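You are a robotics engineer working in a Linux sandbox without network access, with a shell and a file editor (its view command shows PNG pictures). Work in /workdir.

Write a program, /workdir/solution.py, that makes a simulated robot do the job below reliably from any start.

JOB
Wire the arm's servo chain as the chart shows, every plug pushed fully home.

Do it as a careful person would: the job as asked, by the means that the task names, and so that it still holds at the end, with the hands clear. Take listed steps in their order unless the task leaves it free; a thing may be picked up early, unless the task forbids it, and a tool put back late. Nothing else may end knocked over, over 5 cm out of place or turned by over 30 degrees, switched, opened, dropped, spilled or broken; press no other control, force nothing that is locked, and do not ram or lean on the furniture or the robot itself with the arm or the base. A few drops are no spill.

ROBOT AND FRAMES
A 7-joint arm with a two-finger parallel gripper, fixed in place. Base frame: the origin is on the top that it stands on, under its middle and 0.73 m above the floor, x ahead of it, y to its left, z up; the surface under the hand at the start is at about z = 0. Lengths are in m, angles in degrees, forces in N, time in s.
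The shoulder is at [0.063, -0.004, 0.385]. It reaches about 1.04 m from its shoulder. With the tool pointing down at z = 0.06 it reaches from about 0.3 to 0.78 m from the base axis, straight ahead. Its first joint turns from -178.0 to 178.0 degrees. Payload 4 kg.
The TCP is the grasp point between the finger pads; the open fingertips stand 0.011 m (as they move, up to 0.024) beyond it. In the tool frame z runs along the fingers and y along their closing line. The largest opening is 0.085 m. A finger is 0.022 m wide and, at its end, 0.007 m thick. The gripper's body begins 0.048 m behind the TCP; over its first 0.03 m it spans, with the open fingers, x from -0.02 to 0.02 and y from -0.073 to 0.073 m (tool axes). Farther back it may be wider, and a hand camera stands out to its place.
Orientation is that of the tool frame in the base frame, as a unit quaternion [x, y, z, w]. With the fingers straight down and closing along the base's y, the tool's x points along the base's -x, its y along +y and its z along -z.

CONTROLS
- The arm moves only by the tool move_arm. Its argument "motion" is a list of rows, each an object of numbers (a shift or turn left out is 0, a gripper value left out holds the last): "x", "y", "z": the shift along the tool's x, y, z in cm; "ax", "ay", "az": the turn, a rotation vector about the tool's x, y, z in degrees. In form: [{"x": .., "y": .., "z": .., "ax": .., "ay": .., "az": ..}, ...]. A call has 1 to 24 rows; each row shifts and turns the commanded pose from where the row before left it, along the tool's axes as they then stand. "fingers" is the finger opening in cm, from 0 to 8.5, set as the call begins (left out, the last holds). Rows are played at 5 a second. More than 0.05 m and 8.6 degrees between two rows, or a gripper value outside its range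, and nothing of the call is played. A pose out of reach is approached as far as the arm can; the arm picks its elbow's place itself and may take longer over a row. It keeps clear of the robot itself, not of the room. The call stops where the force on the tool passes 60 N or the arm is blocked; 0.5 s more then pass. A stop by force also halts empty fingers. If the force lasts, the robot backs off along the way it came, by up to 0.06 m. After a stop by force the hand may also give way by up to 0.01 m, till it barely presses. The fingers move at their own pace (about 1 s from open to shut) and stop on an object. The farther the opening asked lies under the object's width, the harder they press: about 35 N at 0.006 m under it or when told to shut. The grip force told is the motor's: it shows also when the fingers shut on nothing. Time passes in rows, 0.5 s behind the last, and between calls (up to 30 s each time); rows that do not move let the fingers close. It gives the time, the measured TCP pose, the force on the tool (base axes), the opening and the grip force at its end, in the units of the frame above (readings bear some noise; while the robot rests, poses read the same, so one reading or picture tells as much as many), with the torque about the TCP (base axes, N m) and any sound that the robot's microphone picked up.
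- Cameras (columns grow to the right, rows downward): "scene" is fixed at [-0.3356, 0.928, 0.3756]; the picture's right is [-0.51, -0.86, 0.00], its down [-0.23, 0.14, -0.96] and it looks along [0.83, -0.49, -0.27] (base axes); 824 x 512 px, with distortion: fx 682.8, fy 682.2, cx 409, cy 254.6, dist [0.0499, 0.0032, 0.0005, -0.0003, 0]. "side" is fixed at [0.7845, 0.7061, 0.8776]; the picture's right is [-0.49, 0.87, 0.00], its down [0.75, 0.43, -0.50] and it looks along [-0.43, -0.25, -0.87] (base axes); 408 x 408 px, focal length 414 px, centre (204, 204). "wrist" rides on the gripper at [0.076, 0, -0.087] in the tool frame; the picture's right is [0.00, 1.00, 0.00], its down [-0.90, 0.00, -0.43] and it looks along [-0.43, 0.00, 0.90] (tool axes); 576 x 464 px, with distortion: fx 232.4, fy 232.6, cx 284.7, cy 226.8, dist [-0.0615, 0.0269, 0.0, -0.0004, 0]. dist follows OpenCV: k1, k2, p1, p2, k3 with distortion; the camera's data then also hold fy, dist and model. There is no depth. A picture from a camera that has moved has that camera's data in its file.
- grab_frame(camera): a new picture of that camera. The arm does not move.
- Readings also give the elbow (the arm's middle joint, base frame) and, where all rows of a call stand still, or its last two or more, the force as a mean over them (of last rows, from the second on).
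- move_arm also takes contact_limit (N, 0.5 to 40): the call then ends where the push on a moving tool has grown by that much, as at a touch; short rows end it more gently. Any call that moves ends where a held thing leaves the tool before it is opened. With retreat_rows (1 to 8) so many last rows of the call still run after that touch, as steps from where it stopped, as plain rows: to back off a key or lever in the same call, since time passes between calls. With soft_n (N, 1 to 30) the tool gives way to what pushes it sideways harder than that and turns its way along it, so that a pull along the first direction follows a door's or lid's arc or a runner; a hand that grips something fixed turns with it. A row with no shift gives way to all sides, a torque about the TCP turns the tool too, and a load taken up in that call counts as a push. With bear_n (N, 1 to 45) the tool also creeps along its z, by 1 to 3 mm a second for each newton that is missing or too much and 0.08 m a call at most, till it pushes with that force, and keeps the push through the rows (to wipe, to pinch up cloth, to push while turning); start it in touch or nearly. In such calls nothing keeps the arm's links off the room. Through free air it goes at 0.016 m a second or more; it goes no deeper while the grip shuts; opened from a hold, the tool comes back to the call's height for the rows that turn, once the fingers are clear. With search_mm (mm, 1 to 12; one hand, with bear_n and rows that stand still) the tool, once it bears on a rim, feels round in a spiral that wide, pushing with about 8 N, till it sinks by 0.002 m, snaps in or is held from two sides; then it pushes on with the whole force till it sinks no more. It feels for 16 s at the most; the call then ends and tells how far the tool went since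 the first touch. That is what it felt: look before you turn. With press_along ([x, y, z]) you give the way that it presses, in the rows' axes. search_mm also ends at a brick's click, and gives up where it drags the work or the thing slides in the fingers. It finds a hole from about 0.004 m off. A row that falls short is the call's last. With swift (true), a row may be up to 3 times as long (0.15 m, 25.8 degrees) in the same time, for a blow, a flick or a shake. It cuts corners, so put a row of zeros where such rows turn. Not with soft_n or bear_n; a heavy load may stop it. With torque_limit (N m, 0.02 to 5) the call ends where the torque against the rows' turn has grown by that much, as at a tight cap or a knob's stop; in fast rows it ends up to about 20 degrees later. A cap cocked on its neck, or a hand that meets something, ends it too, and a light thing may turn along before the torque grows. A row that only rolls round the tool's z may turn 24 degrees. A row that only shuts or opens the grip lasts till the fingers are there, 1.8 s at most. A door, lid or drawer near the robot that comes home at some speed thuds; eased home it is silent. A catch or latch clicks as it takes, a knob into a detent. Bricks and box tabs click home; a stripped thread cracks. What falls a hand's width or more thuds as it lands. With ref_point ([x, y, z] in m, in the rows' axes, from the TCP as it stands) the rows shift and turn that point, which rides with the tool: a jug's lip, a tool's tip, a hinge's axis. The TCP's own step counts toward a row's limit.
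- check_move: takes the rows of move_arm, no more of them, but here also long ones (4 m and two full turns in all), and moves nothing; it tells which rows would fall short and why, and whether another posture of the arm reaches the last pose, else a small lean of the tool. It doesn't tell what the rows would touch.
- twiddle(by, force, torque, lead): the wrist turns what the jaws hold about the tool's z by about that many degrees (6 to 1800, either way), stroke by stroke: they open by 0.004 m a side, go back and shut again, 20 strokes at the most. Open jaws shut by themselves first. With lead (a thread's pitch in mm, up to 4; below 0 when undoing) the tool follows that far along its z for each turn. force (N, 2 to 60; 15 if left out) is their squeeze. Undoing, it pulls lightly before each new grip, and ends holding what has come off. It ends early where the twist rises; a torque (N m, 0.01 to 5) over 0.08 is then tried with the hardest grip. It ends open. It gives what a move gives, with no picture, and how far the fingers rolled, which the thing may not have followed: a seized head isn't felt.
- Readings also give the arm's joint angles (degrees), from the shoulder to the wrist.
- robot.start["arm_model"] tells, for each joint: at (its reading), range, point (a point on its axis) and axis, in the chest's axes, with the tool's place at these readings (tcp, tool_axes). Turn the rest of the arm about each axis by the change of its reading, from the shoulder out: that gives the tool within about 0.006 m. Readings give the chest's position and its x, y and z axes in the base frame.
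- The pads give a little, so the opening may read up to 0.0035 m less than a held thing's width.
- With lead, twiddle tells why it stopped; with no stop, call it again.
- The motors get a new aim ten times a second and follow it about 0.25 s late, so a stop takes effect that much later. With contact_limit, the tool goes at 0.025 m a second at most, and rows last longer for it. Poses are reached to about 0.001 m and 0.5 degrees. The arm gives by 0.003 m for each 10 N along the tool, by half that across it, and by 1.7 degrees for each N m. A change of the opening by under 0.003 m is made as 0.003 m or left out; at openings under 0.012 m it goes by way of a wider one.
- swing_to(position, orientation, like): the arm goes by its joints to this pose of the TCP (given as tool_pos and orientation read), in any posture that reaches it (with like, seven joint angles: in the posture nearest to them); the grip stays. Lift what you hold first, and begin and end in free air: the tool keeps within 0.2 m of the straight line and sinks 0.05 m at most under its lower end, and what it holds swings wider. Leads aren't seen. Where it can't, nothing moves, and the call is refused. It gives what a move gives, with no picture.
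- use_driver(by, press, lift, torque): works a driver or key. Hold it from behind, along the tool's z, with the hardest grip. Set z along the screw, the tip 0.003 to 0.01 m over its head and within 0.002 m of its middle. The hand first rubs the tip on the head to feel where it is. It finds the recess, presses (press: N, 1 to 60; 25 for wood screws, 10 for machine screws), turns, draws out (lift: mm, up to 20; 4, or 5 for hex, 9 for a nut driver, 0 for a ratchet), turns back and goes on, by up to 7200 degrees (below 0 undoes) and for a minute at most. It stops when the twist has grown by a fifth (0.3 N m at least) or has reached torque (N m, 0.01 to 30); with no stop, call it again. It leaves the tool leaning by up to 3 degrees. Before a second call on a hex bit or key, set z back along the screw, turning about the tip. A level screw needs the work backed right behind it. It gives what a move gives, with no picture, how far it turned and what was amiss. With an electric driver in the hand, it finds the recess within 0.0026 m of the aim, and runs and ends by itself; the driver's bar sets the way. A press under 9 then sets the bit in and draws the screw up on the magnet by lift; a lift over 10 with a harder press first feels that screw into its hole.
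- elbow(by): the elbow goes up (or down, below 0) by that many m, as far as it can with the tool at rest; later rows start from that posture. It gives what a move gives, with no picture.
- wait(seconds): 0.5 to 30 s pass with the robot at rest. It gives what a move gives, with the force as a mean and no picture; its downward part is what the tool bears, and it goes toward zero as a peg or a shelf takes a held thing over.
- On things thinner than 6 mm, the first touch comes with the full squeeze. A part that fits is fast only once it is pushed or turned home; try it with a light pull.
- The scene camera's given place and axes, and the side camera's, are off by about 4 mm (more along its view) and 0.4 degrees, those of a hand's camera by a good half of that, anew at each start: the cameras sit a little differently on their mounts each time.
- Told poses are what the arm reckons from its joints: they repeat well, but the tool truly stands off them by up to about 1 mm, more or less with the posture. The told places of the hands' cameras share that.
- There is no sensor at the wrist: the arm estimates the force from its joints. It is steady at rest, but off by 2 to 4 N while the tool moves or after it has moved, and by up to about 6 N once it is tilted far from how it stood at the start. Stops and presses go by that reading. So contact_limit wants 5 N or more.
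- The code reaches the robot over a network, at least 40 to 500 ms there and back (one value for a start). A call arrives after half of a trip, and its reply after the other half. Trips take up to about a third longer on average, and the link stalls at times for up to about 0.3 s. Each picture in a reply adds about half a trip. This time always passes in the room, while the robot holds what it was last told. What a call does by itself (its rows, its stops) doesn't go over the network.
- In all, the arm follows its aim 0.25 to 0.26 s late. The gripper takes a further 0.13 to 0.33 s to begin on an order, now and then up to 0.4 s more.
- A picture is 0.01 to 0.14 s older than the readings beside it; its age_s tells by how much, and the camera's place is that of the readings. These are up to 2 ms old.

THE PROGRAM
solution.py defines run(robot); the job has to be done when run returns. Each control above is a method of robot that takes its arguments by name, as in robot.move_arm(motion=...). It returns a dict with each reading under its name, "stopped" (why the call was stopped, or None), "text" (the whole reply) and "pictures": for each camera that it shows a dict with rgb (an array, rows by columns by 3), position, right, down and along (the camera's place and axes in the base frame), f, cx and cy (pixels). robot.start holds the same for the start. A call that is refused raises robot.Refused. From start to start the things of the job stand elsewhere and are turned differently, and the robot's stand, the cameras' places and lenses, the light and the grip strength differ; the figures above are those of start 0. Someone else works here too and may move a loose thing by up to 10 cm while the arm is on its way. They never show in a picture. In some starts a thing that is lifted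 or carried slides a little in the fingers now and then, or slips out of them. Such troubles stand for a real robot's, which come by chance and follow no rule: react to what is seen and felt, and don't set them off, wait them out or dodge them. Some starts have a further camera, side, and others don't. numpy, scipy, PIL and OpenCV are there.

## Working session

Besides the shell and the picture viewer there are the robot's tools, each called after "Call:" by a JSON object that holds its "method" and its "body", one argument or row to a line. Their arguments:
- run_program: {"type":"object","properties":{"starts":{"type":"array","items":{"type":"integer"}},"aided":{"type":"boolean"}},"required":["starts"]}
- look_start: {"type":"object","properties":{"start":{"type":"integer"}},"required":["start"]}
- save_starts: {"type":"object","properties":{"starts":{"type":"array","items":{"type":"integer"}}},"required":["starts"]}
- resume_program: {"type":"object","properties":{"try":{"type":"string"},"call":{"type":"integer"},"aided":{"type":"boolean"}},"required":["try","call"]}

Start 0 reads:
clock: 0.0
tool_pos: [0.3244, 0.2774, 0.3504]
orientation: [-0.001, 1.0, 0.0, 0.0]
ft_force: [0.0, 0.0, 0.0]
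ft_torque: [0.0, 0.0, 0.0]
grip_width: 0.0853
finger_force: 0.0
joint angles: [40.5, 13.9, -7.1, 101.4, 1.9, 64.9, 131.9]
elbow: [0.1401, 0.0611, 0.7931]
chest position: [-0.0, -0.0001, 0.3847]
chest axes: [[1.0, 0.0, 0.0], [0.0, 1.0, 0.0], [0.0, 0.0, 1.0]]
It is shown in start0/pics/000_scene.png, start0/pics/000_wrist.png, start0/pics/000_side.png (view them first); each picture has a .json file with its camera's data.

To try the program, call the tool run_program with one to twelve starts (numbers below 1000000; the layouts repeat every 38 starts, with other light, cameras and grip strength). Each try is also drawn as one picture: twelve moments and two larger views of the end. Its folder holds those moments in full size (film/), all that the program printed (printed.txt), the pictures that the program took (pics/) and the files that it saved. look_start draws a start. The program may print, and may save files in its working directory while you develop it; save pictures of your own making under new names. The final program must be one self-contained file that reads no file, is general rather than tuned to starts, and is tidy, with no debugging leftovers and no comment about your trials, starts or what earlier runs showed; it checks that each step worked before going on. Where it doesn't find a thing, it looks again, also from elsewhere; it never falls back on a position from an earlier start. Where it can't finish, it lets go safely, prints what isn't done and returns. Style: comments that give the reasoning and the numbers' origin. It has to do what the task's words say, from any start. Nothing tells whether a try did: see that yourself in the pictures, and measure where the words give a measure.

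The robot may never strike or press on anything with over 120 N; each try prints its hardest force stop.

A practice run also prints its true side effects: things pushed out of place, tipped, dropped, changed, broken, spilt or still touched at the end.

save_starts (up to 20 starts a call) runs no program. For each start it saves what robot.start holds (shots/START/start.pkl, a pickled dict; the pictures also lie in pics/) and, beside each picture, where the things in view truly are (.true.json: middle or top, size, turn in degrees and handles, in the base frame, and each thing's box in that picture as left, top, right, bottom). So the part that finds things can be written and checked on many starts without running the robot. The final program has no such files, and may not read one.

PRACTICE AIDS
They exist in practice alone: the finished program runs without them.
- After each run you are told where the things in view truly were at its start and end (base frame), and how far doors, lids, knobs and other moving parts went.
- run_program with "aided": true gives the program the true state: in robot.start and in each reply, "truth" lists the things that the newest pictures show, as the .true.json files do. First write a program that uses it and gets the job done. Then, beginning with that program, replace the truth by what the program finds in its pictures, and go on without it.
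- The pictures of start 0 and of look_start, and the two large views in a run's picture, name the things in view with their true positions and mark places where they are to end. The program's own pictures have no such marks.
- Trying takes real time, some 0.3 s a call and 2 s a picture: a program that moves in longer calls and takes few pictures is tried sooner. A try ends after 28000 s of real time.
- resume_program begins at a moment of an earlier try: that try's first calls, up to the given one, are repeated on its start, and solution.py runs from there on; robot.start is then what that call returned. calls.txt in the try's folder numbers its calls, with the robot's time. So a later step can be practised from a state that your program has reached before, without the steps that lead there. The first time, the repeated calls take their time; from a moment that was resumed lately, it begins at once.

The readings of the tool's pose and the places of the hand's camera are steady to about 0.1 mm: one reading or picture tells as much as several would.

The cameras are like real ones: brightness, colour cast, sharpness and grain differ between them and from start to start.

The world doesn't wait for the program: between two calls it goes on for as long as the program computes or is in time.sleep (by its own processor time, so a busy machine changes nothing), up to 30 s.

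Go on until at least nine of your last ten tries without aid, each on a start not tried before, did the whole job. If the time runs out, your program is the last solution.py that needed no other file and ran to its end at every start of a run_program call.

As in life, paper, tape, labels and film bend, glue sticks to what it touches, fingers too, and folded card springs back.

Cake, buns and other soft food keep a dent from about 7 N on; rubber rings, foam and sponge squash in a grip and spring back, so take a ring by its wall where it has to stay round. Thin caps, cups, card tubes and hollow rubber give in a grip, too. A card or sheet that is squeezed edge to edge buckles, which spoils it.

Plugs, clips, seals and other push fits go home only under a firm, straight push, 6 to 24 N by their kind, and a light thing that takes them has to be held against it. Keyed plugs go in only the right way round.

```bash
cd /workdir; ls -laR . | head -50; cat start0/pics/*.json; nproc; free -g; python3 -c "import cv2, scipy, numpy; print(cv2.__version__, scipy.__version__, numpy.__version__)"
```

```text
.:
total 16
drwxr-xr-x  4 agent agent 4096 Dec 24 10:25 .
drwxr-xr-x 22 root  root  4096 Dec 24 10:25 ..
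drwxr-xr-x  2 agent agent 4096 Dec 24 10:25 pics
drwxr-xr-x  3 agent agent 4096 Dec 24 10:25 start0

./pics:
total 8
drwxr-xr-x 2 agent agent 4096 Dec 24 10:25 .
drwxr-xr-x 4 agent agent 4096 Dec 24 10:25 ..

./start0:
total 12
drwxr-xr-x 3 agent agent 4096 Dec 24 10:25 .
drwxr-xr-x 4 agent agent 4096 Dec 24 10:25 ..
drwxr-xr-x 2 agent agent 4096 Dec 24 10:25 pics

./start0/pics:
total 1356
drwxr-xr-x 2 agent agent   4096 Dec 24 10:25 .
drwxr-xr-x 3 agent agent   4096 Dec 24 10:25 ..
-rw-r--r-- 1 agent agent    276 Jan  1  1970 000_scene.json
-rw-r--r-- 1 agent agent 661060 Jan  1  1970 000_scene.png
-rw-r--r-- 1 agent agent    196 Jan  1  1970 000_side.json
-rw-r--r-- 1 agent agent 285052 Jan  1  1970 000_side.png
-rw-r--r-- 1 agent agent    267 Jan  1  1970 000_wrist.json
-rw-r--r-- 1 agent agent 416310 Jan  1  1970 000_wrist.png
{"position": [-0.3356, 0.928, 0.3756], "right": [-0.5134, -0.8582, 0.0], "down": [-0.2299, 0.1376, -0.9634], "along": [0.8268, -0.4946, -0.268], "f": 682.8, "cx": 409.0, "cy": 254.6, "fy": 682.2, "dist": [0.0499, 0.0032, 0.0005, -0.0003, 0], "model": "radial", "age_s": 0.043}{"position": [0.7845, 0.7061, 0.8776], "right": [-0.4942, 0.8693, 0.0], "down": [0.754, 0.4286, -0.4978], "along": [-0.4328, -0.246, -0.8673], "f": 413.9, "cx": 204.0, "cy": 204.0, "age_s": 0.047}{"position": [0.2493, 0.278, 0.438], "right": [0.0012, 1.0, -0.0008], "down": [0.9028, -0.0007, 0.43], "along": [0.43, -0.0013, -0.9028], "f": 232.4, "cx": 284.7, "cy": 226.8, "fy": 232.6, "dist": [-0.0615, 0.0269, 0.0, -0.0004, 0], "model": "radial", "age_s": 0.042}2
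               total        used        free      shared  buff/cache   available
Mem:               3           0           3           0           0           3
Swap:              0           0           0
4.12.0 1.16.1 2.3.5
```

View /workdir/start0/pics/000_scene.png

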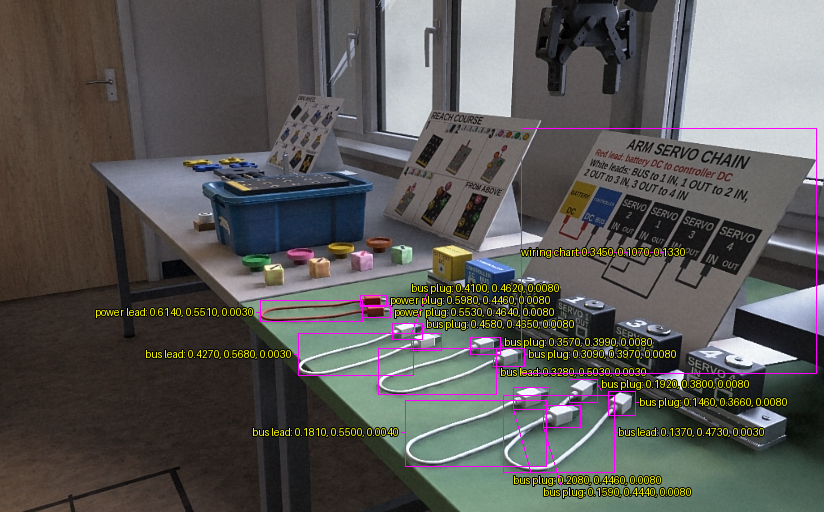

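View /workdir/start0/pics/000_wrist.png

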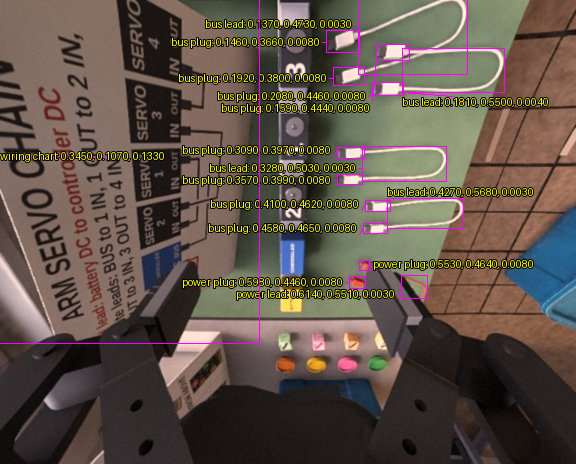

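View /workdir/start0/pics/000_side.png

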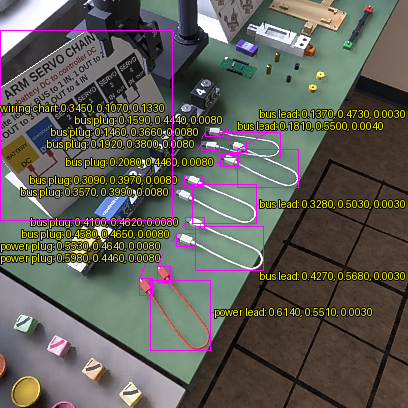

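Call:
{"method": "save_starts", "body": {
  "starts": [0,1,2,3,4,5,6,7,8,9,10,11,12,13,14,15,16,17,18,19]
}}

```text
shots/0: start.pkl, pics/000_scene.true.json, pics/000_wrist.true.json, pics/000_side.true.json
shots/1: start.pkl, pics/000_scene.true.json, pics/000_wrist.true.json, pics/000_side.true.json
shots/2: start.pkl, pics/000_scene.true.json, pics/000_wrist.true.json, pics/000_side.true.json
shots/3: start.pkl, pics/000_scene.true.json, pics/000_wrist.true.json, pics/000_side.true.json
shots/4: start.pkl, pics/000_scene.true.json, pics/000_wrist.true.json, pics/000_side.true.json
shots/5: start.pkl, pics/000_scene.true.json, pics/000_wrist.true.json, pics/000_side.true.json
shots/6: start.pkl, pics/000_scene.true.json, pics/000_wrist.true.json, pics/000_side.true.json
shots/7: start.pkl, pics/000_scene.true.json, pics/000_wrist.true.json, pics/000_side.true.json
shots/8: start.pkl, pics/000_scene.true.json, pics/000_wrist.true.json, pics/000_side.true.json
shots/9: start.pkl, pics/000_scene.true.json, pics/000_wrist.true.json, pics/000_side.true.json
shots/10: start.pkl, pics/000_scene.true.json, pics/000_wrist.true.json, pics/000_side.true.json
shots/11: start.pkl, pics/000_scene.true.json, pics/000_wrist.true.json, pics/000_side.true.json
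shots/12: start.pkl, pics/000_scene.true.json, pics/000_wrist.true.json, pics/000_side.true.json
shots/13: start.pkl, pics/000_scene.true.json, pics/000_wrist.true.json, pics/000_side.true.json
shots/14: start.pkl, pics/000_scene.true.json, pics/000_wrist.true.json, pics/000_side.true.json
shots/15: start.pkl, pics/000_scene.true.json, pics/000_wrist.true.json, pics/000_side.true.json
shots/16: start.pkl, pics/000_scene.true.json, pics/000_wrist.true.json, pics/000_side.true.json
shots/17: start.pkl, pics/000_scene.true.json, pics/000_wrist.true.json, pics/000_side.true.json
shots/18: start.pkl, pics/000_scene.true.json, pics/000_wrist.true.json, pics/000_side.true.json
shots/19: start.pkl, pics/000_scene.true.json, pics/000_wrist.true.json, pics/000_side.true.json
```

Call:
{"method": "save_starts", "body": {
  "starts": [20,21,22,23,24,25,26,27,28,29,30,31,32,33,34,35,36,37]
}}

```text
shots/20: start.pkl, pics/000_scene.true.json, pics/000_wrist.true.json, pics/000_side.true.json
shots/21: start.pkl, pics/000_scene.true.json, pics/000_wrist.true.json, pics/000_side.true.json
shots/22: start.pkl, pics/000_scene.true.json, pics/000_wrist.true.json, pics/000_side.true.json
shots/23: start.pkl, pics/000_scene.true.json, pics/000_wrist.true.json, pics/000_side.true.json
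shots/24: start.pkl, pics/000_scene.true.json, pics/000_wrist.true.json, pics/000_side.true.json
shots/25: start.pkl, pics/000_scene.true.json, pics/000_wrist.true.json, pics/000_side.true.json
shots/26: start.pkl, pics/000_scene.true.json, pics/000_wrist.true.json, pics/000_side.true.json
shots/27: start.pkl, pics/000_scene.true.json, pics/000_wrist.true.json, pics/000_side.true.json
shots/28: start.pkl, pics/000_scene.true.json, pics/000_wrist.true.json, pics/000_side.true.json
shots/29: start.pkl, pics/000_scene.true.json, pics/000_wrist.true.json, pics/000_side.true.json
shots/30: start.pkl, pics/000_scene.true.json, pics/000_wrist.true.json, pics/000_side.true.json
shots/31: start.pkl, pics/000_scene.true.json, pics/000_wrist.true.json, pics/000_side.true.json
shots/32: start.pkl, pics/000_scene.true.json, pics/000_wrist.true.json, pics/000_side.true.json
shots/33: start.pkl, pics/000_scene.true.json, pics/000_wrist.true.json, pics/000_side.true.json
shots/34: start.pkl, pics/000_scene.true.json, pics/000_wrist.true.json, pics/000_side.true.json
shots/35: start.pkl, pics/000_scene.true.json, pics/000_wrist.true.json, pics/000_side.true.json
shots/36: start.pkl, pics/000_scene.true.json, pics/000_wrist.true.json, pics/000_side.true.json
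start 37: the simulator could not run this start; take another
```

```bash
cd /workdir; ls shots/0 shots/0/pics; cat shots/0/pics/000_scene.true.json; echo; cat shots/0/pics/000_wrist.true.json | head -c 1500; python3 -c "
import pickle
s=pickle.load(open('shots/0/start.pkl','rb'))
for k,v in s.items():
    if k=='pictures':
        for c,p in v.items(): print(c,{a:(b if a!='rgb' else b.shape) for a,b in p.items()})
    else: print(k,v)
"
```

```text
shots/0:
pics
start.pkl

shots/0/pics:
000_scene.json
000_scene.png
000_scene.true.json
000_side.json
000_side.png
000_side.true.json
000_wrist.json
000_wrist.png
000_wrist.true.json
{"time_s": 0.0, "things": [{"name": "power lead", "centre": [0.614, 0.551, 0.003], "corners": [[0.561, 0.483, 0.008], [0.605, 0.464, 0.008], [0.654, 0.607, 0.002], [0.625, 0.62, 0.002]], "top_z": 0.008, "box": [260, 300, 362, 321]}, {"name": "power plug", "centre": [0.598, 0.446, 0.008], "size": [0.016, 0.015, 0.044], "yaw": 158.0, "tilt": 90, "foot_top_z": [0.0, 0.015], "box": [360, 295, 386, 306]}, {"name": "power plug", "centre": [0.553, 0.464, 0.008], "size": [0.016, 0.015, 0.044], "yaw": 158.0, "tilt": 90, "foot_top_z": [0.0, 0.015], "box": [362, 305, 390, 317]}, {"name": "bus lead", "centre": [0.427, 0.568, 0.003], "corners": [[0.407, 0.634, 0.002], [0.409, 0.483, 0.008], [0.457, 0.486, 0.008], [0.438, 0.636, 0.002]], "top_z": 0.008, "box": [298, 333, 413, 375]}, {"name": "bus plug", "centre": [0.458, 0.465, 0.008], "size": [0.016, 0.015, 0.047], "yaw": -176.0, "tilt": 90, "foot_top_z": [0.0, 0.015], "box": [392, 323, 422, 339]}, {"name": "bus plug", "centre": [0.41, 0.462, 0.008], "size": [0.016, 0.015, 0.047], "yaw": -176.0, "tilt": 90, "foot_top_z": [0.0, 0.015], "box": [411, 333, 441, 350]}, {"name": "bus lead", "centre": [0.328, 0.503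, 0.003], "corners": [[0.309, 0.57, 0.002], [0.308, 0.419, 0.008], [0.356, 0.421, 0.008], [0.341, 0.571, 0.002]], "top_z": 0.008, "box": [378, 348, 496, 394]}, {"name": "bus plug", "centre": [0.357, 0.399, 0.008], "size": [0.016, 0.015, 0.047], "yaw": -177.0, "tilt": 90, "foot_top_z": [0.0, 0.015], "box": [470, 337, 500, 354]}, {"name": "bus plug", "centre": [0.309, 0.397, 0.008], "size": [0.016, 0.015, 0.047], "yaw": -177.0, "tilt": 90, "foot_top_z": [0.0, 0.015], "box": [493, 348, 524, 366]}, {"name": "bus lead", "centre": [0.181, 0.55, 0.004], "corners": [[0.164, 0.617, 0.002], [0.159, 0.466, 0.009], [0.208, 0.467, 0.008], [0.199, 0.614, 0.002]], "top_z": 0.009, "box": [405, 400, 546, 466]}, {"name": "bus plug", "centre": [0.208, 0.446, 0.008], "size": [0.016, 0.015, 0.047], "yaw": -178.0, "tilt": 90, "foot_top_z": [0.0, 0.015], "box": [513, 387, 549, 409]}, {"name": "bus plug", "centre": [0.159, 0.444, 0.008], "size": [0.016, 0.015, 0.047], "yaw": -179.0, "tilt": 88, "foot_top_z": [0.0, 0.016], "box": [543, 405, 580, 427]}, {"name": "bus lead", "centre": [0.137, 0.473, 0.003], "corners": [[0.1, 0.533, 0.002], [0.139, 0.386, 0.008], [0.186, 0.401, 0.008], [0.131, 0.542, 0.002]], "top_z": 0.008, "box": [503, 395, 614, 472]}, {"name": "bus plug", "centre": [0.192, 0.38, 0.008], "size": [0.016, 0.015, 0.047], "yaw": -164.0, "tilt": 90, "foot_top_z": [0.0, 0.015], "box": [569, 379, 597, 402]}, {"name": "bus plug", "centre": [0.146, 0.366, 0.008], "size": [0.016, 0.015, 0.047], "yaw": -162.0, "tilt": 90, "foot_top_z": [0.0, 0.015], "box": [608, 391, 635, 415]}, {"name": "wiring chart", "centre": [0.345, 0.107, 0.133], "size": [0.42, 0.193, 0.265], "yaw": 169.0, "tilt": 0, "foot_top_z": [0.0, 0.265], "box": [521, 128, 816, 373]}]}
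{"time_s": 0.0, "things": [{"name": "power lead", "centre": [0.614, 0.551, 0.003], "corners": [[0.561, 0.483, 0.008], [0.605, 0.464, 0.008], [0.654, 0.607, 0.002], [0.625, 0.62, 0.002]], "top_z": 0.008, "box": [401, 275, 427, 298]}, {"name": "power plug", "centre": [0.598, 0.446, 0.008], "size": [0.016, 0.015, 0.044], "yaw": 158.0, "tilt": 90, "foot_top_z": [0.0, 0.015], "box": [349, 276, 365, 288]}, {"name": "power plug", "centre": [0.553, 0.464, 0.008], "size": [0.016, 0.015, 0.044], "yaw": 158.0, "tilt": 90, "foot_top_z": [0.0, 0.015], "box": [359, 260, 369, 270]}, {"name": "bus lead", "centre": [0.427, 0.568, 0.003], "corners": [[0.407, 0.634, 0.002], [0.409, 0.483, 0.008], [0.457, 0.486, 0.008], [0.438, 0.636, 0.002]], "top_z": 0.008, "box": [387, 198, 463, 228]}, {"name": "bus plug", "centre": [0.458, 0.465, 0.008], "size": [0.016, 0.015, 0.047], "yaw": -176.0, "tilt": 90, "foot_top_z": [0.0, 0.015], "box": [363, 223, 387, 233]}, {"name": "bus plug", "centre": [0.41, 0.462, 0.008], "size": [0.016, 0.015, 0.047], "yaw": -176.0, "tilt": 90, "foot_top_z": [0.0, 0.015], "box": [365, 200, 390, 211]}, {"name": "bus lead", "centre": [0.328, 0.503, 0.003], "corners": [[0.309, 0.57, 0.002], [0.308, 0.419, 0.008], [0.356, 0.421, 0.008], [0.341, 0.571, 0.002]], "top_z": 0.008, "box": [362, 146, 446, 181]}, {"name": "bus plug", "centre": [0.357, 0.399, 0.008], "size": [0.016, 0.015, 0.047], "yaw": -177.0, "tilt": 90, "foot_top_z": [0.0, 0.015], "box": [337, 174, 362, 184]}, {"name"stopped None
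text clock: 0.0
tool_pos: [0.3244, 0.2774, 0.3504]
orientation: [-0.001, 1.0, 0.0, 0.0]
ft_force: [0.0, 0.0, 0.0]
ft_torque: [0.0, 0.0, 0.0]
grip_width: 0.0853
finger_force: 0.0
joint angles: [40.5, 13.9, -7.1, 101.4, 1.9, 64.9, 131.9]
elbow: [0.1401, 0.0611, 0.7931]
chest position: [-0.0, -0.0001, 0.3847]
chest axes: [[1.0, 0.0, 0.0], [0.0, 1.0, 0.0], [0.0, 0.0, 1.0]]
clock 0.0
tool_pos [0.3244, 0.2774, 0.3504]
orientation [-0.001, 1.0, 0.0, 0.0]
ft_force [0.0, 0.0, 0.0]
ft_torque [0.0, 0.0, 0.0]
grip_width 0.0853
finger_force 0.0
joint angles [40.5, 13.9, -7.1, 101.4, 1.9, 64.9, 131.9]
elbow [0.1401, 0.0611, 0.7931]
chest position [-0.0, -0.0001, 0.3847]
chest axes [[1.0, 0.0, 0.0], [0.0, 1.0, 0.0], [0.0, 0.0, 1.0]]
scene {'position': array([-0.3356,  0.928 ,  0.3756]), 'right': array([-0.5134, -0.8582,  0.    ]), 'down': array([-0.2299,  0.1376, -0.9634]), 'along': array([ 0.8268, -0.4946, -0.268 ]), 'f': 682.8, 'cx': 409.0, 'cy': 254.6, 'fy': 682.2, 'dist': array([ 0.0499,  0.0032,  0.0005, -0.0003,  0.    ]), 'model': 'radial', 'age_s': 0.043, 'rgb': (512, 824, 3)}
wrist {'position': array([0.2493, 0.278 , 0.438 ]), 'right': array([ 1.2e-03,  1.0e+00, -8.0e-04]), 'down': array([ 9.028e-01, -7.000e-04,  4.300e-01]), 'along': array([ 0.43  , -0.0013, -0.9028]), 'f': 232.4, 'cx': 284.7, 'cy': 226.8, 'fy': 232.6, 'dist': array([-0.0615,  0.0269,  0.    , -0.0004,  0.    ]), 'model': 'radial', 'age_s': 0.042, 'rgb': (464, 576, 3)}
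side {'position': array([0.7845, 0.7061, 0.8776]), 'right': array([-0.4942,  0.8693,  0.    ]), 'down': array([ 0.754 ,  0.4286, -0.4978]), 'along': array([-0.4328, -0.246 , -0.8673]), 'f': 413.9, 'cx': 204.0, 'cy': 204.0, 'age_s': 0.047, 'rgb': (408, 408, 3)}
arm_model {'at': [40.49, 13.88, -7.09, 101.39, 1.88, 64.86, 131.9], 'range': [[-175.0, 175.0], [-126.0, 126.0], [-175.0, 175.0], [2.0, 145.0], [-175.0, 175.0], [-117.0, 117.0], [-175.0, 175.0]], 'point': [[0.06, 0.0, -0.1283], [0.0635, -0.0041, 0.0], [0.106, 0.0238, 0.2043], [0.1397, 0.0609, 0.4087], [0.2608, 0.2058, 0.3203], [0.3247, 0.2774, 0.2753], [0.3245, 0.2775, 0.1078]], 'axis': [[0.0, 0.0, 1.0], [-0.6493, 0.7605, 0.0], [-0.1824, -0.1557, -0.9708], [-0.7355, 0.6769, 0.0296], [-0.6037, -0.6745, 0.425], [-0.7452, 0.6669, -0.0001], [0.0001, 0.0002, 1.0]], 'slides': [False, False, False, False, False, False, False], 'tcp': [0.3245, 0.2774, -0.0342], 'tool_axes': [[-1.0, -0.0012, 0.0001], [-0.0012, 1.0, -0.0002], [-0.0001, -0.0002, -1.0]]}
```

```bash
cd /workdir; mkdir -p v; python3 -c "
import cv2,numpy as np
im=cv2.imread('shots/0/pics/000_scene.png')
cv2.imwrite('v/a.png',cv2.resize(im[120:500,240:824],None,fx=2.6,fy=2.6,interpolation=cv2.INTER_CUBIC))
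im=cv2.imread('shots/0/pics/000_wrist.png')
cv2.imwrite('v/b.png',cv2.resize(im,None,fx=2.4,fy=2.4,interpolation=cv2.INTER_CUBIC))
"
```

```text
(no output)
```

View /workdir/v/a.png

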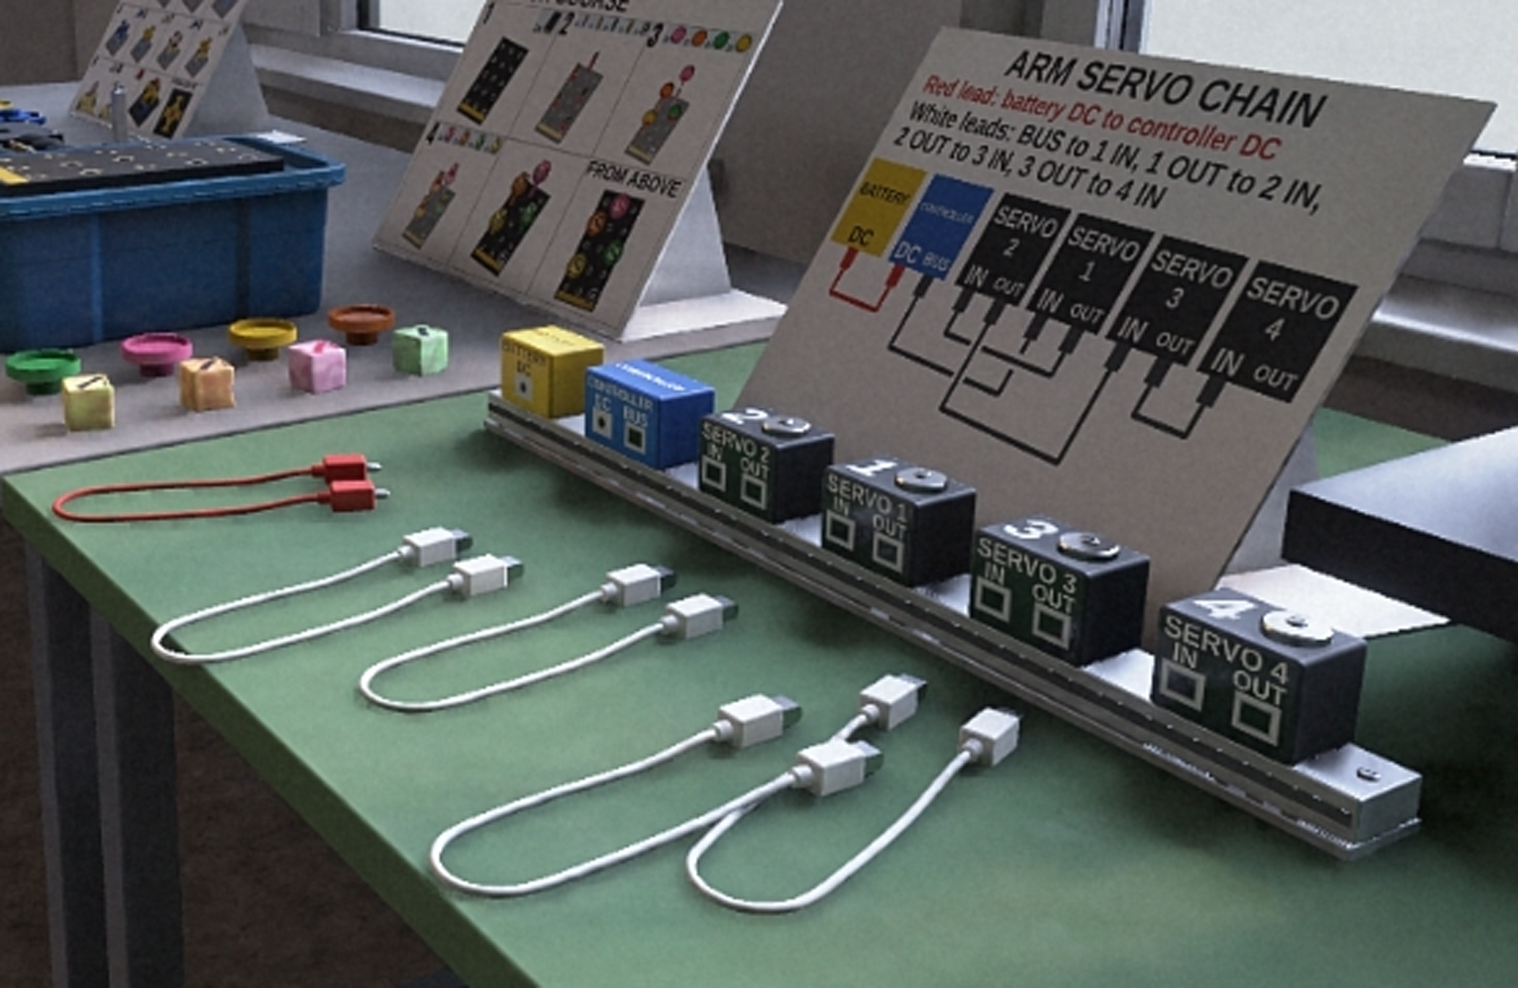

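View /workdir/v/b.png

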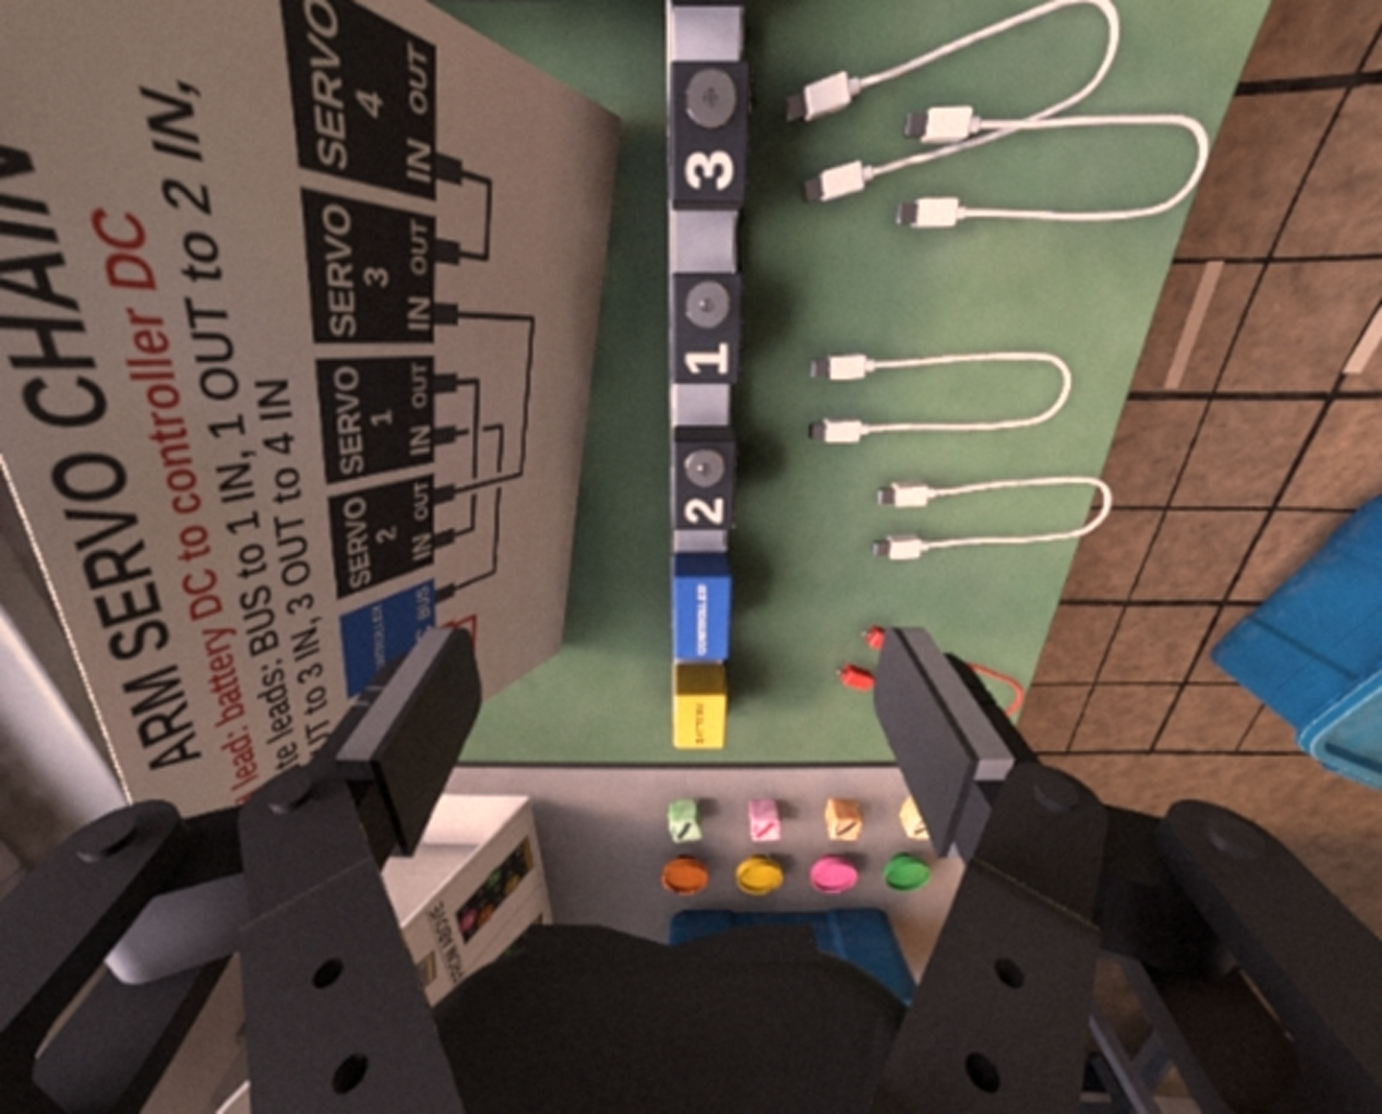

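```bash
cd /workdir; python3 -c "
import cv2,numpy as np
for k in range(0,37,6):
    ims=[]
    for s in range(k,k+6):
        im=cv2.imread(f'shots/{s}/pics/000_scene.png')
        if im is None: im=np.zeros((512,824,3),np.uint8)
        im=cv2.resize(im,(824,512))
        cv2.putText(im,str(s),(10,30),0,1,(0,255,255),2)
        ims.append(im)
    cv2.imwrite(f'v/sc{k}.png',np.vstack([np.hstack(ims[i:i+2]) for i in (0,2,4)]))
for k in range(0,37,12):
    ims=[]
    for s in range(k,k+12):
        im=cv2.imread(f'shots/{s}/pics/000_wrist.png')
        if im is None: im=np.zeros((512,824,3),np.uint8)
        im=cv2.resize(im,(460,370))
        cv2.putText(im,str(s),(10,30),0,1,(0,255,255),2)
        ims.append(im)
    cv2.imwrite(f'v/wr{k}.png',np.vstack([np.hstack(ims[i:i+4]) for i in (0,4,8)]))
import pickle
for s in range(37):
    st=pickle.load(open(f'shots/{s}/start.pkl','rb'))
    p=st['pictures']
    print(s,st['tool_pos'],st['orientation'],st['chest position'],p['scene']['position'],p['scene']['rgb'].shape,round(p['scene']['f']),p['wrist']['rgb'].shape,p['wrist']['f'],'side' in p and p['side']['position'])
"
```

```text
0 [0.3244, 0.2774, 0.3504] [-0.001, 1.0, 0.0, 0.0] [-0.0, -0.0001, 0.3847] [-0.3356  0.928   0.3756] (512, 824, 3) 683 (464, 576, 3) 232.4 [0.7845 0.7061 0.8776]
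1 [0.0846, 0.4519, 0.341] [0.0, 1.0, 0.0, 0.0] [0.0, 0.0001, 0.3846] [-0.3871  0.8655  0.3997] (512, 824, 3) 683 (464, 576, 3) 232.4 [0.9516 0.8316 0.632 ]
2 [0.4524, 0.3025, 0.3043] [0.0, 1.0, 0.0, 0.0] [0.0001, -0.0003, 0.3848] [1.1945 0.8208 0.3539] (512, 824, 3) 683 (464, 576, 3) 232.4 [ 0.7219 -0.218   0.8394]
3 [0.3915, 0.3717, 0.2655] [0.001, 1.0, 0.0, 0.0] [-0.0001, 0.0, 0.3849] [ 0.963  -0.5379  0.4046] (512, 824, 3) 630 (464, 576, 3) 232.4 [ 0.8418 -0.5507  1.086 ]
4 [0.5342, 0.034, 0.3027] [0.0, 1.0, 0.0, -0.001] [0.0001, 0.0, 0.3848] [ 0.8252 -0.5165  0.3044] (512, 824, 3) 683 (464, 576, 3) 232.4 [0.8076 0.7554 0.8074]
5 [0.5201, 0.23, 0.3057] [0.0, 1.0, 0.0, 0.0] [-0.0001, 0.0002, 0.3848] [ 0.9736 -0.1707  0.7396] (512, 824, 3) 683 (464, 576, 3) 232.4 [0.8906 0.8911 1.0884]
6 [0.1533, 0.4831, 0.2728] [-0.001, 1.0, 0.001, 0.0] [-0.0, -0.0001, 0.385] [-0.2921  0.8997  0.3506] (512, 824, 3) 683 (464, 576, 3) 232.4 [0.8274 0.9695 0.6074]
7 [0.4079, 0.1458, 0.2455] [0.001, 1.0, 0.001, 0.001] [-0.0, 0.0001, 0.3849] [ 1.1593 -0.2749  0.3671] (512, 824, 3) 671 (464, 576, 3) 232.4 [0.8965 0.9349 0.6374]
8 [0.3532, 0.2769, 0.2998] [0.0, 1.0, 0.0, 0.0] [0.0001, -0.0, 0.3846] [0.7311 0.8885 0.6689] (512, 824, 3) 605 (464, 576, 3) 232.4 [ 1.0097 -0.3889  1.0433]
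9 [-0.0071, 0.4218, 0.2784] [0.001, 1.0, 0.0, 0.0] [0.0, 0.0001, 0.385] [-0.4172  0.8304  0.3748] (512, 824, 3) 604 (464, 576, 3) 232.4 [0.7508 0.7185 0.8358]
10 [0.2693, 0.4322, 0.2766] [0.0, 1.0, 0.001, 0.001] [0.0001, 0.0002, 0.3849] [ 0.7437 -0.5255  0.3076] (512, 824, 3) 679 (464, 576, 3) 232.4 [ 0.7546 -0.1754  0.8659]
11 [0.5389, 0.1115, 0.2449] [0.0, 1.0, 0.0, 0.0] [-0.0, -0.0001, 0.3848] [ 0.729  -0.5126  0.4405] (512, 824, 3) 664 (464, 576, 3) 232.4 [1.2234 0.8349 1.0261]
12 [0.1803, 0.5129, 0.245] [0.0, 1.0, 0.0, 0.0] [0.0, 0.0, 0.3848] [1.1459 0.6959 0.3184] (512, 824, 3) 683 (464, 576, 3) 232.4 [1.569  0.7793 1.1538]
13 [0.4967, 0.1206, 0.3473] [-0.002, 1.0, 0.0, 0.002] [0.0, -0.0001, 0.3849] [ 0.8275 -0.4012  0.6304] (512, 824, 3) 683 (464, 576, 3) 232.4 [1.3645 0.969  0.8132]
14 [0.4402, 0.3345, 0.2969] [0.0, 1.0, 0.0, 0.0] [-0.0, -0.0, 0.3848] [1.0428 0.8777 0.46  ] (512, 824, 3) 654 (464, 576, 3) 232.4 [ 0.742  -0.1893  0.855 ]
15 [0.252, -0.3837, 0.3295] [0.0, 1.0, 0.001, 0.0] [0.0, 0.0001, 0.3849] [ 0.8297 -1.2501  0.3374] (512, 824, 3) 683 (464, 576, 3) 232.4 [ 0.7292 -0.9591  0.8546]
16 [0.4999, -0.2134, 0.3149] [-0.001, 1.0, 0.0, 0.0] [0.0, -0.0002, 0.3844] [0.7675 0.3772 0.9867] (512, 824, 3) 486 (464, 576, 3) 232.4 [ 1.4365 -0.0222  1.1187]
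17 [0.5143, -0.1037, 0.329] [0.0, 1.0, 0.0, 0.0] [-0.0, -0.0001, 0.3847] [1.126  0.8469 0.3904] (512, 824, 3) 683 (464, 576, 3) 232.4 [ 1.1115 -0.6223  0.8714]
18 [-0.0244, 0.459, 0.3126] [-0.001, 1.0, 0.0, 0.0] [-0.0001, -0.0, 0.3848] [0.8983 0.9104 0.6529] (512, 824, 3) 671 (464, 576, 3) 232.4 [-0.1843  1.1423  1.0942]
19 [0.4903, 0.0352, 0.3225] [0.0, 1.0, 0.0, 0.0] [-0.0002, -0.0001, 0.3848] [0.9287 0.766  0.6824] (512, 824, 3) 675 (464, 576, 3) 232.4 [ 0.9934 -0.3448  0.677 ]
20 [0.54, 0.1368, 0.3329] [0.0, 1.0, 0.0, 0.0] [0.0001, 0.0, 0.3847] [0.8835 0.8006 0.6899] (512, 824, 3) 633 (464, 576, 3) 232.4 [ 1.1683 -0.4403  0.9104]
21 [0.4488, 0.3065, 0.3169] [0.0, 1.0, 0.0, 0.0] [-0.0, -0.0002, 0.3848] [ 0.8757 -0.4306  0.4937] (512, 824, 3) 654 (464, 576, 3) 232.4 [0.7221 0.8184 0.8151]
22 [0.4767, -0.1558, 0.3543] [-0.001, 1.0, 0.0, 0.001] [0.0001, -0.0, 0.3847] [ 0.6999 -0.4054  0.7802] (512, 824, 3) 683 (464, 576, 3) 232.4 [0.9309 0.7008 0.7802]
23 [0.2705, -0.4373, 0.2875] [0.0, 1.0, 0.0, 0.0] [-0.0, 0.0, 0.3848] [ 0.1367 -0.9675  0.3437] (512, 824, 3) 683 (464, 576, 3) 232.4 [0.9708 0.1499 0.8389]
24 [0.238, 0.3933, 0.335] [0.0, 1.0, 0.0, 0.0] [-0.0, 0.0001, 0.3846] [0.2518 1.1331 0.6307] (512, 824, 3) 672 (464, 576, 3) 232.4 [1.2556 0.2707 0.9215]
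25 [0.4531, 0.24, 0.3537] [0.0, 1.0, -0.001, 0.0] [-0.0, -0.0, 0.3848] [1.1064 0.7746 0.4754] (512, 824, 3) 683 (464, 576, 3) 232.4 [-0.0778  0.9073  0.7764]
26 [0.0674, 0.4566, 0.3175] [0.0, 1.0, 0.0, 0.0] [0.0, -0.0001, 0.3847] [-0.2997  1.0439  0.3624] (512, 824, 3) 683 (464, 576, 3) 232.4 [0.9529 0.8737 0.6048]
27 [0.3384, 0.4252, 0.3178] [0.0, 1.0, 0.0, 0.0] [0.0, -0.0001, 0.3847] [1.065  0.6247 0.7452] (512, 824, 3) 683 (464, 576, 3) 232.4 [ 0.7292 -0.3759  0.7452]
28 [0.449, 0.1001, 0.354] [0.0, 1.0, 0.0, 0.0] [0.0001, -0.0, 0.3849] [ 1.5026 -0.0971  0.3863] (512, 824, 3) 683 (464, 576, 3) 232.4 [ 1.4745 -0.3604  0.9691]
29 [0.0523, 0.4571, 0.3164] [0.0, 1.0, 0.0, 0.0] [-0.0002, 0.0, 0.3848] [-0.1221  1.0459  0.7217] (512, 824, 3) 683 (464, 576, 3) 232.4 [0.86   0.7899 0.8096]
30 [0.3377, 0.2576, 0.3004] [0.0, 1.0, 0.0, 0.0] [0.0, -0.0001, 0.3848] [0.7522 0.8308 0.7629] (512, 824, 3) 683 (464, 576, 3) 232.4 [-0.2234  0.4996  0.8122]
31 [0.5387, -0.0738, 0.3532] [-0.001, 1.0, -0.001, 0.0] [0.0001, 0.0001, 0.3848] [0.6795 1.0802 0.3408] (512, 824, 3) 683 (464, 576, 3) 232.4 [1.0374 1.037  0.9374]
32 [0.4681, 0.3317, 0.3307] [0.0, 1.0, 0.0, 0.0] [-0.0001, -0.0001, 0.3849] [0.4884 0.8902 0.3826] (512, 824, 3) 683 (464, 576, 3) 232.4 [1.2522 0.0102 0.7868]
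33 [0.3997, 0.3278, 0.3382] [0.0, 1.0, -0.001, 0.0] [-0.0, -0.0001, 0.3847] [0.4735 0.7476 0.9299] (512, 824, 3) 490 (464, 576, 3) 232.4 [-0.1107  0.513   0.8391]
34 [0.5259, 0.1173, 0.3467] [0.0, 1.0, 0.0, 0.0] [-0.0, 0.0002, 0.3847] [1.065  0.8596 0.4705] (512, 824, 3) 631 (464, 576, 3) 232.4 [ 0.8436 -0.2122  0.7979]
35 [0.5378, 0.082, 0.2671] [0.0, 1.0, 0.0, 0.001] [-0.0002, 0.0, 0.3848] [ 0.8445 -0.4303  0.5107] (512, 824, 3) 683 (464, 576, 3) 232.4 [0.931  0.6726 0.8465]
36 [0.4989, 0.1839, 0.2767] [0.0, 1.0, 0.0, -0.001] [0.0, -0.0, 0.3848] [ 1.1966 -0.2615  0.3522] (512, 824, 3) 683 (464, 576, 3) 232.4 [0.8421 0.8782 0.7301][ WARN:0@1.414] global loadsave.cpp:275 findDecoder imread_('shots/37/pics/000_scene.png'): can't open/read file: check file path/integrity
[ WARN:0@1.414] global loadsave.cpp:275 findDecoder imread_('shots/38/pics/000_scene.png'): can't open/read file: check file path/integrity
[ WARN:0@1.414] global loadsave.cpp:275 findDecoder imread_('shots/39/pics/000_scene.png'): can't open/read file: check file path/integrity
[ WARN:0@1.414] global loadsave.cpp:275 findDecoder imread_('shots/40/pics/000_scene.png'): can't open/read file: check file path/integrity
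[ WARN:0@1.415] global loadsave.cpp:275 findDecoder imread_('shots/41/pics/000_scene.png'): can't open/read file: check file path/integrity
[ WARN:0@2.102] global loadsave.cpp:275 findDecoder imread_('shots/37/pics/000_wrist.png'): can't open/read file: check file path/integrity
[ WARN:0@2.103] global loadsave.cpp:275 findDecoder imread_('shots/38/pics/000_wrist.png'): can't open/read file: check file path/integrity
[ WARN:0@2.103] global loadsave.cpp:275 findDecoder imread_('shots/39/pics/000_wrist.png'): can't open/read file: check file path/integrity
[ WARN:0@2.104] global loadsave.cpp:275 findDecoder imread_('shots/40/pics/000_wrist.png'): can't open/read file: check file path/integrity
[ WARN:0@2.104] global loadsave.cpp:275 findDecoder imread_('shots/41/pics/000_wrist.png'): can't open/read file: check file path/integrity
[ WARN:0@2.105] global loadsave.cpp:275 findDecoder imread_('shots/42/pics/000_wrist.png'): can't open/read file: check file path/integrity
[ WARN:0@2.105] global loadsave.cpp:275 findDecoder imread_('shots/43/pics/000_wrist.png'): can't open/read file: check file path/integrity
[ WARN:0@2.106] global loadsave.cpp:275 findDecoder imread_('shots/44/pics/000_wrist.png'): can't open/read file: check file path/integrity
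[ WARN:0@2.106] global loadsave.cpp:275 findDecoder imread_('shots/45/pics/000_wrist.png'): can't open/read file: check file path/integrity
[ WARN:0@2.107] global loadsave.cpp:275 findDecoder imread_('shots/46/pics/000_wrist.png'): can't open/read file: check file path/integrity
[ WARN:0@2.107] global loadsave.cpp:275 findDecoder imread_('shots/47/pics/000_wrist.png'): can't open/read file: check file path/integrity
```

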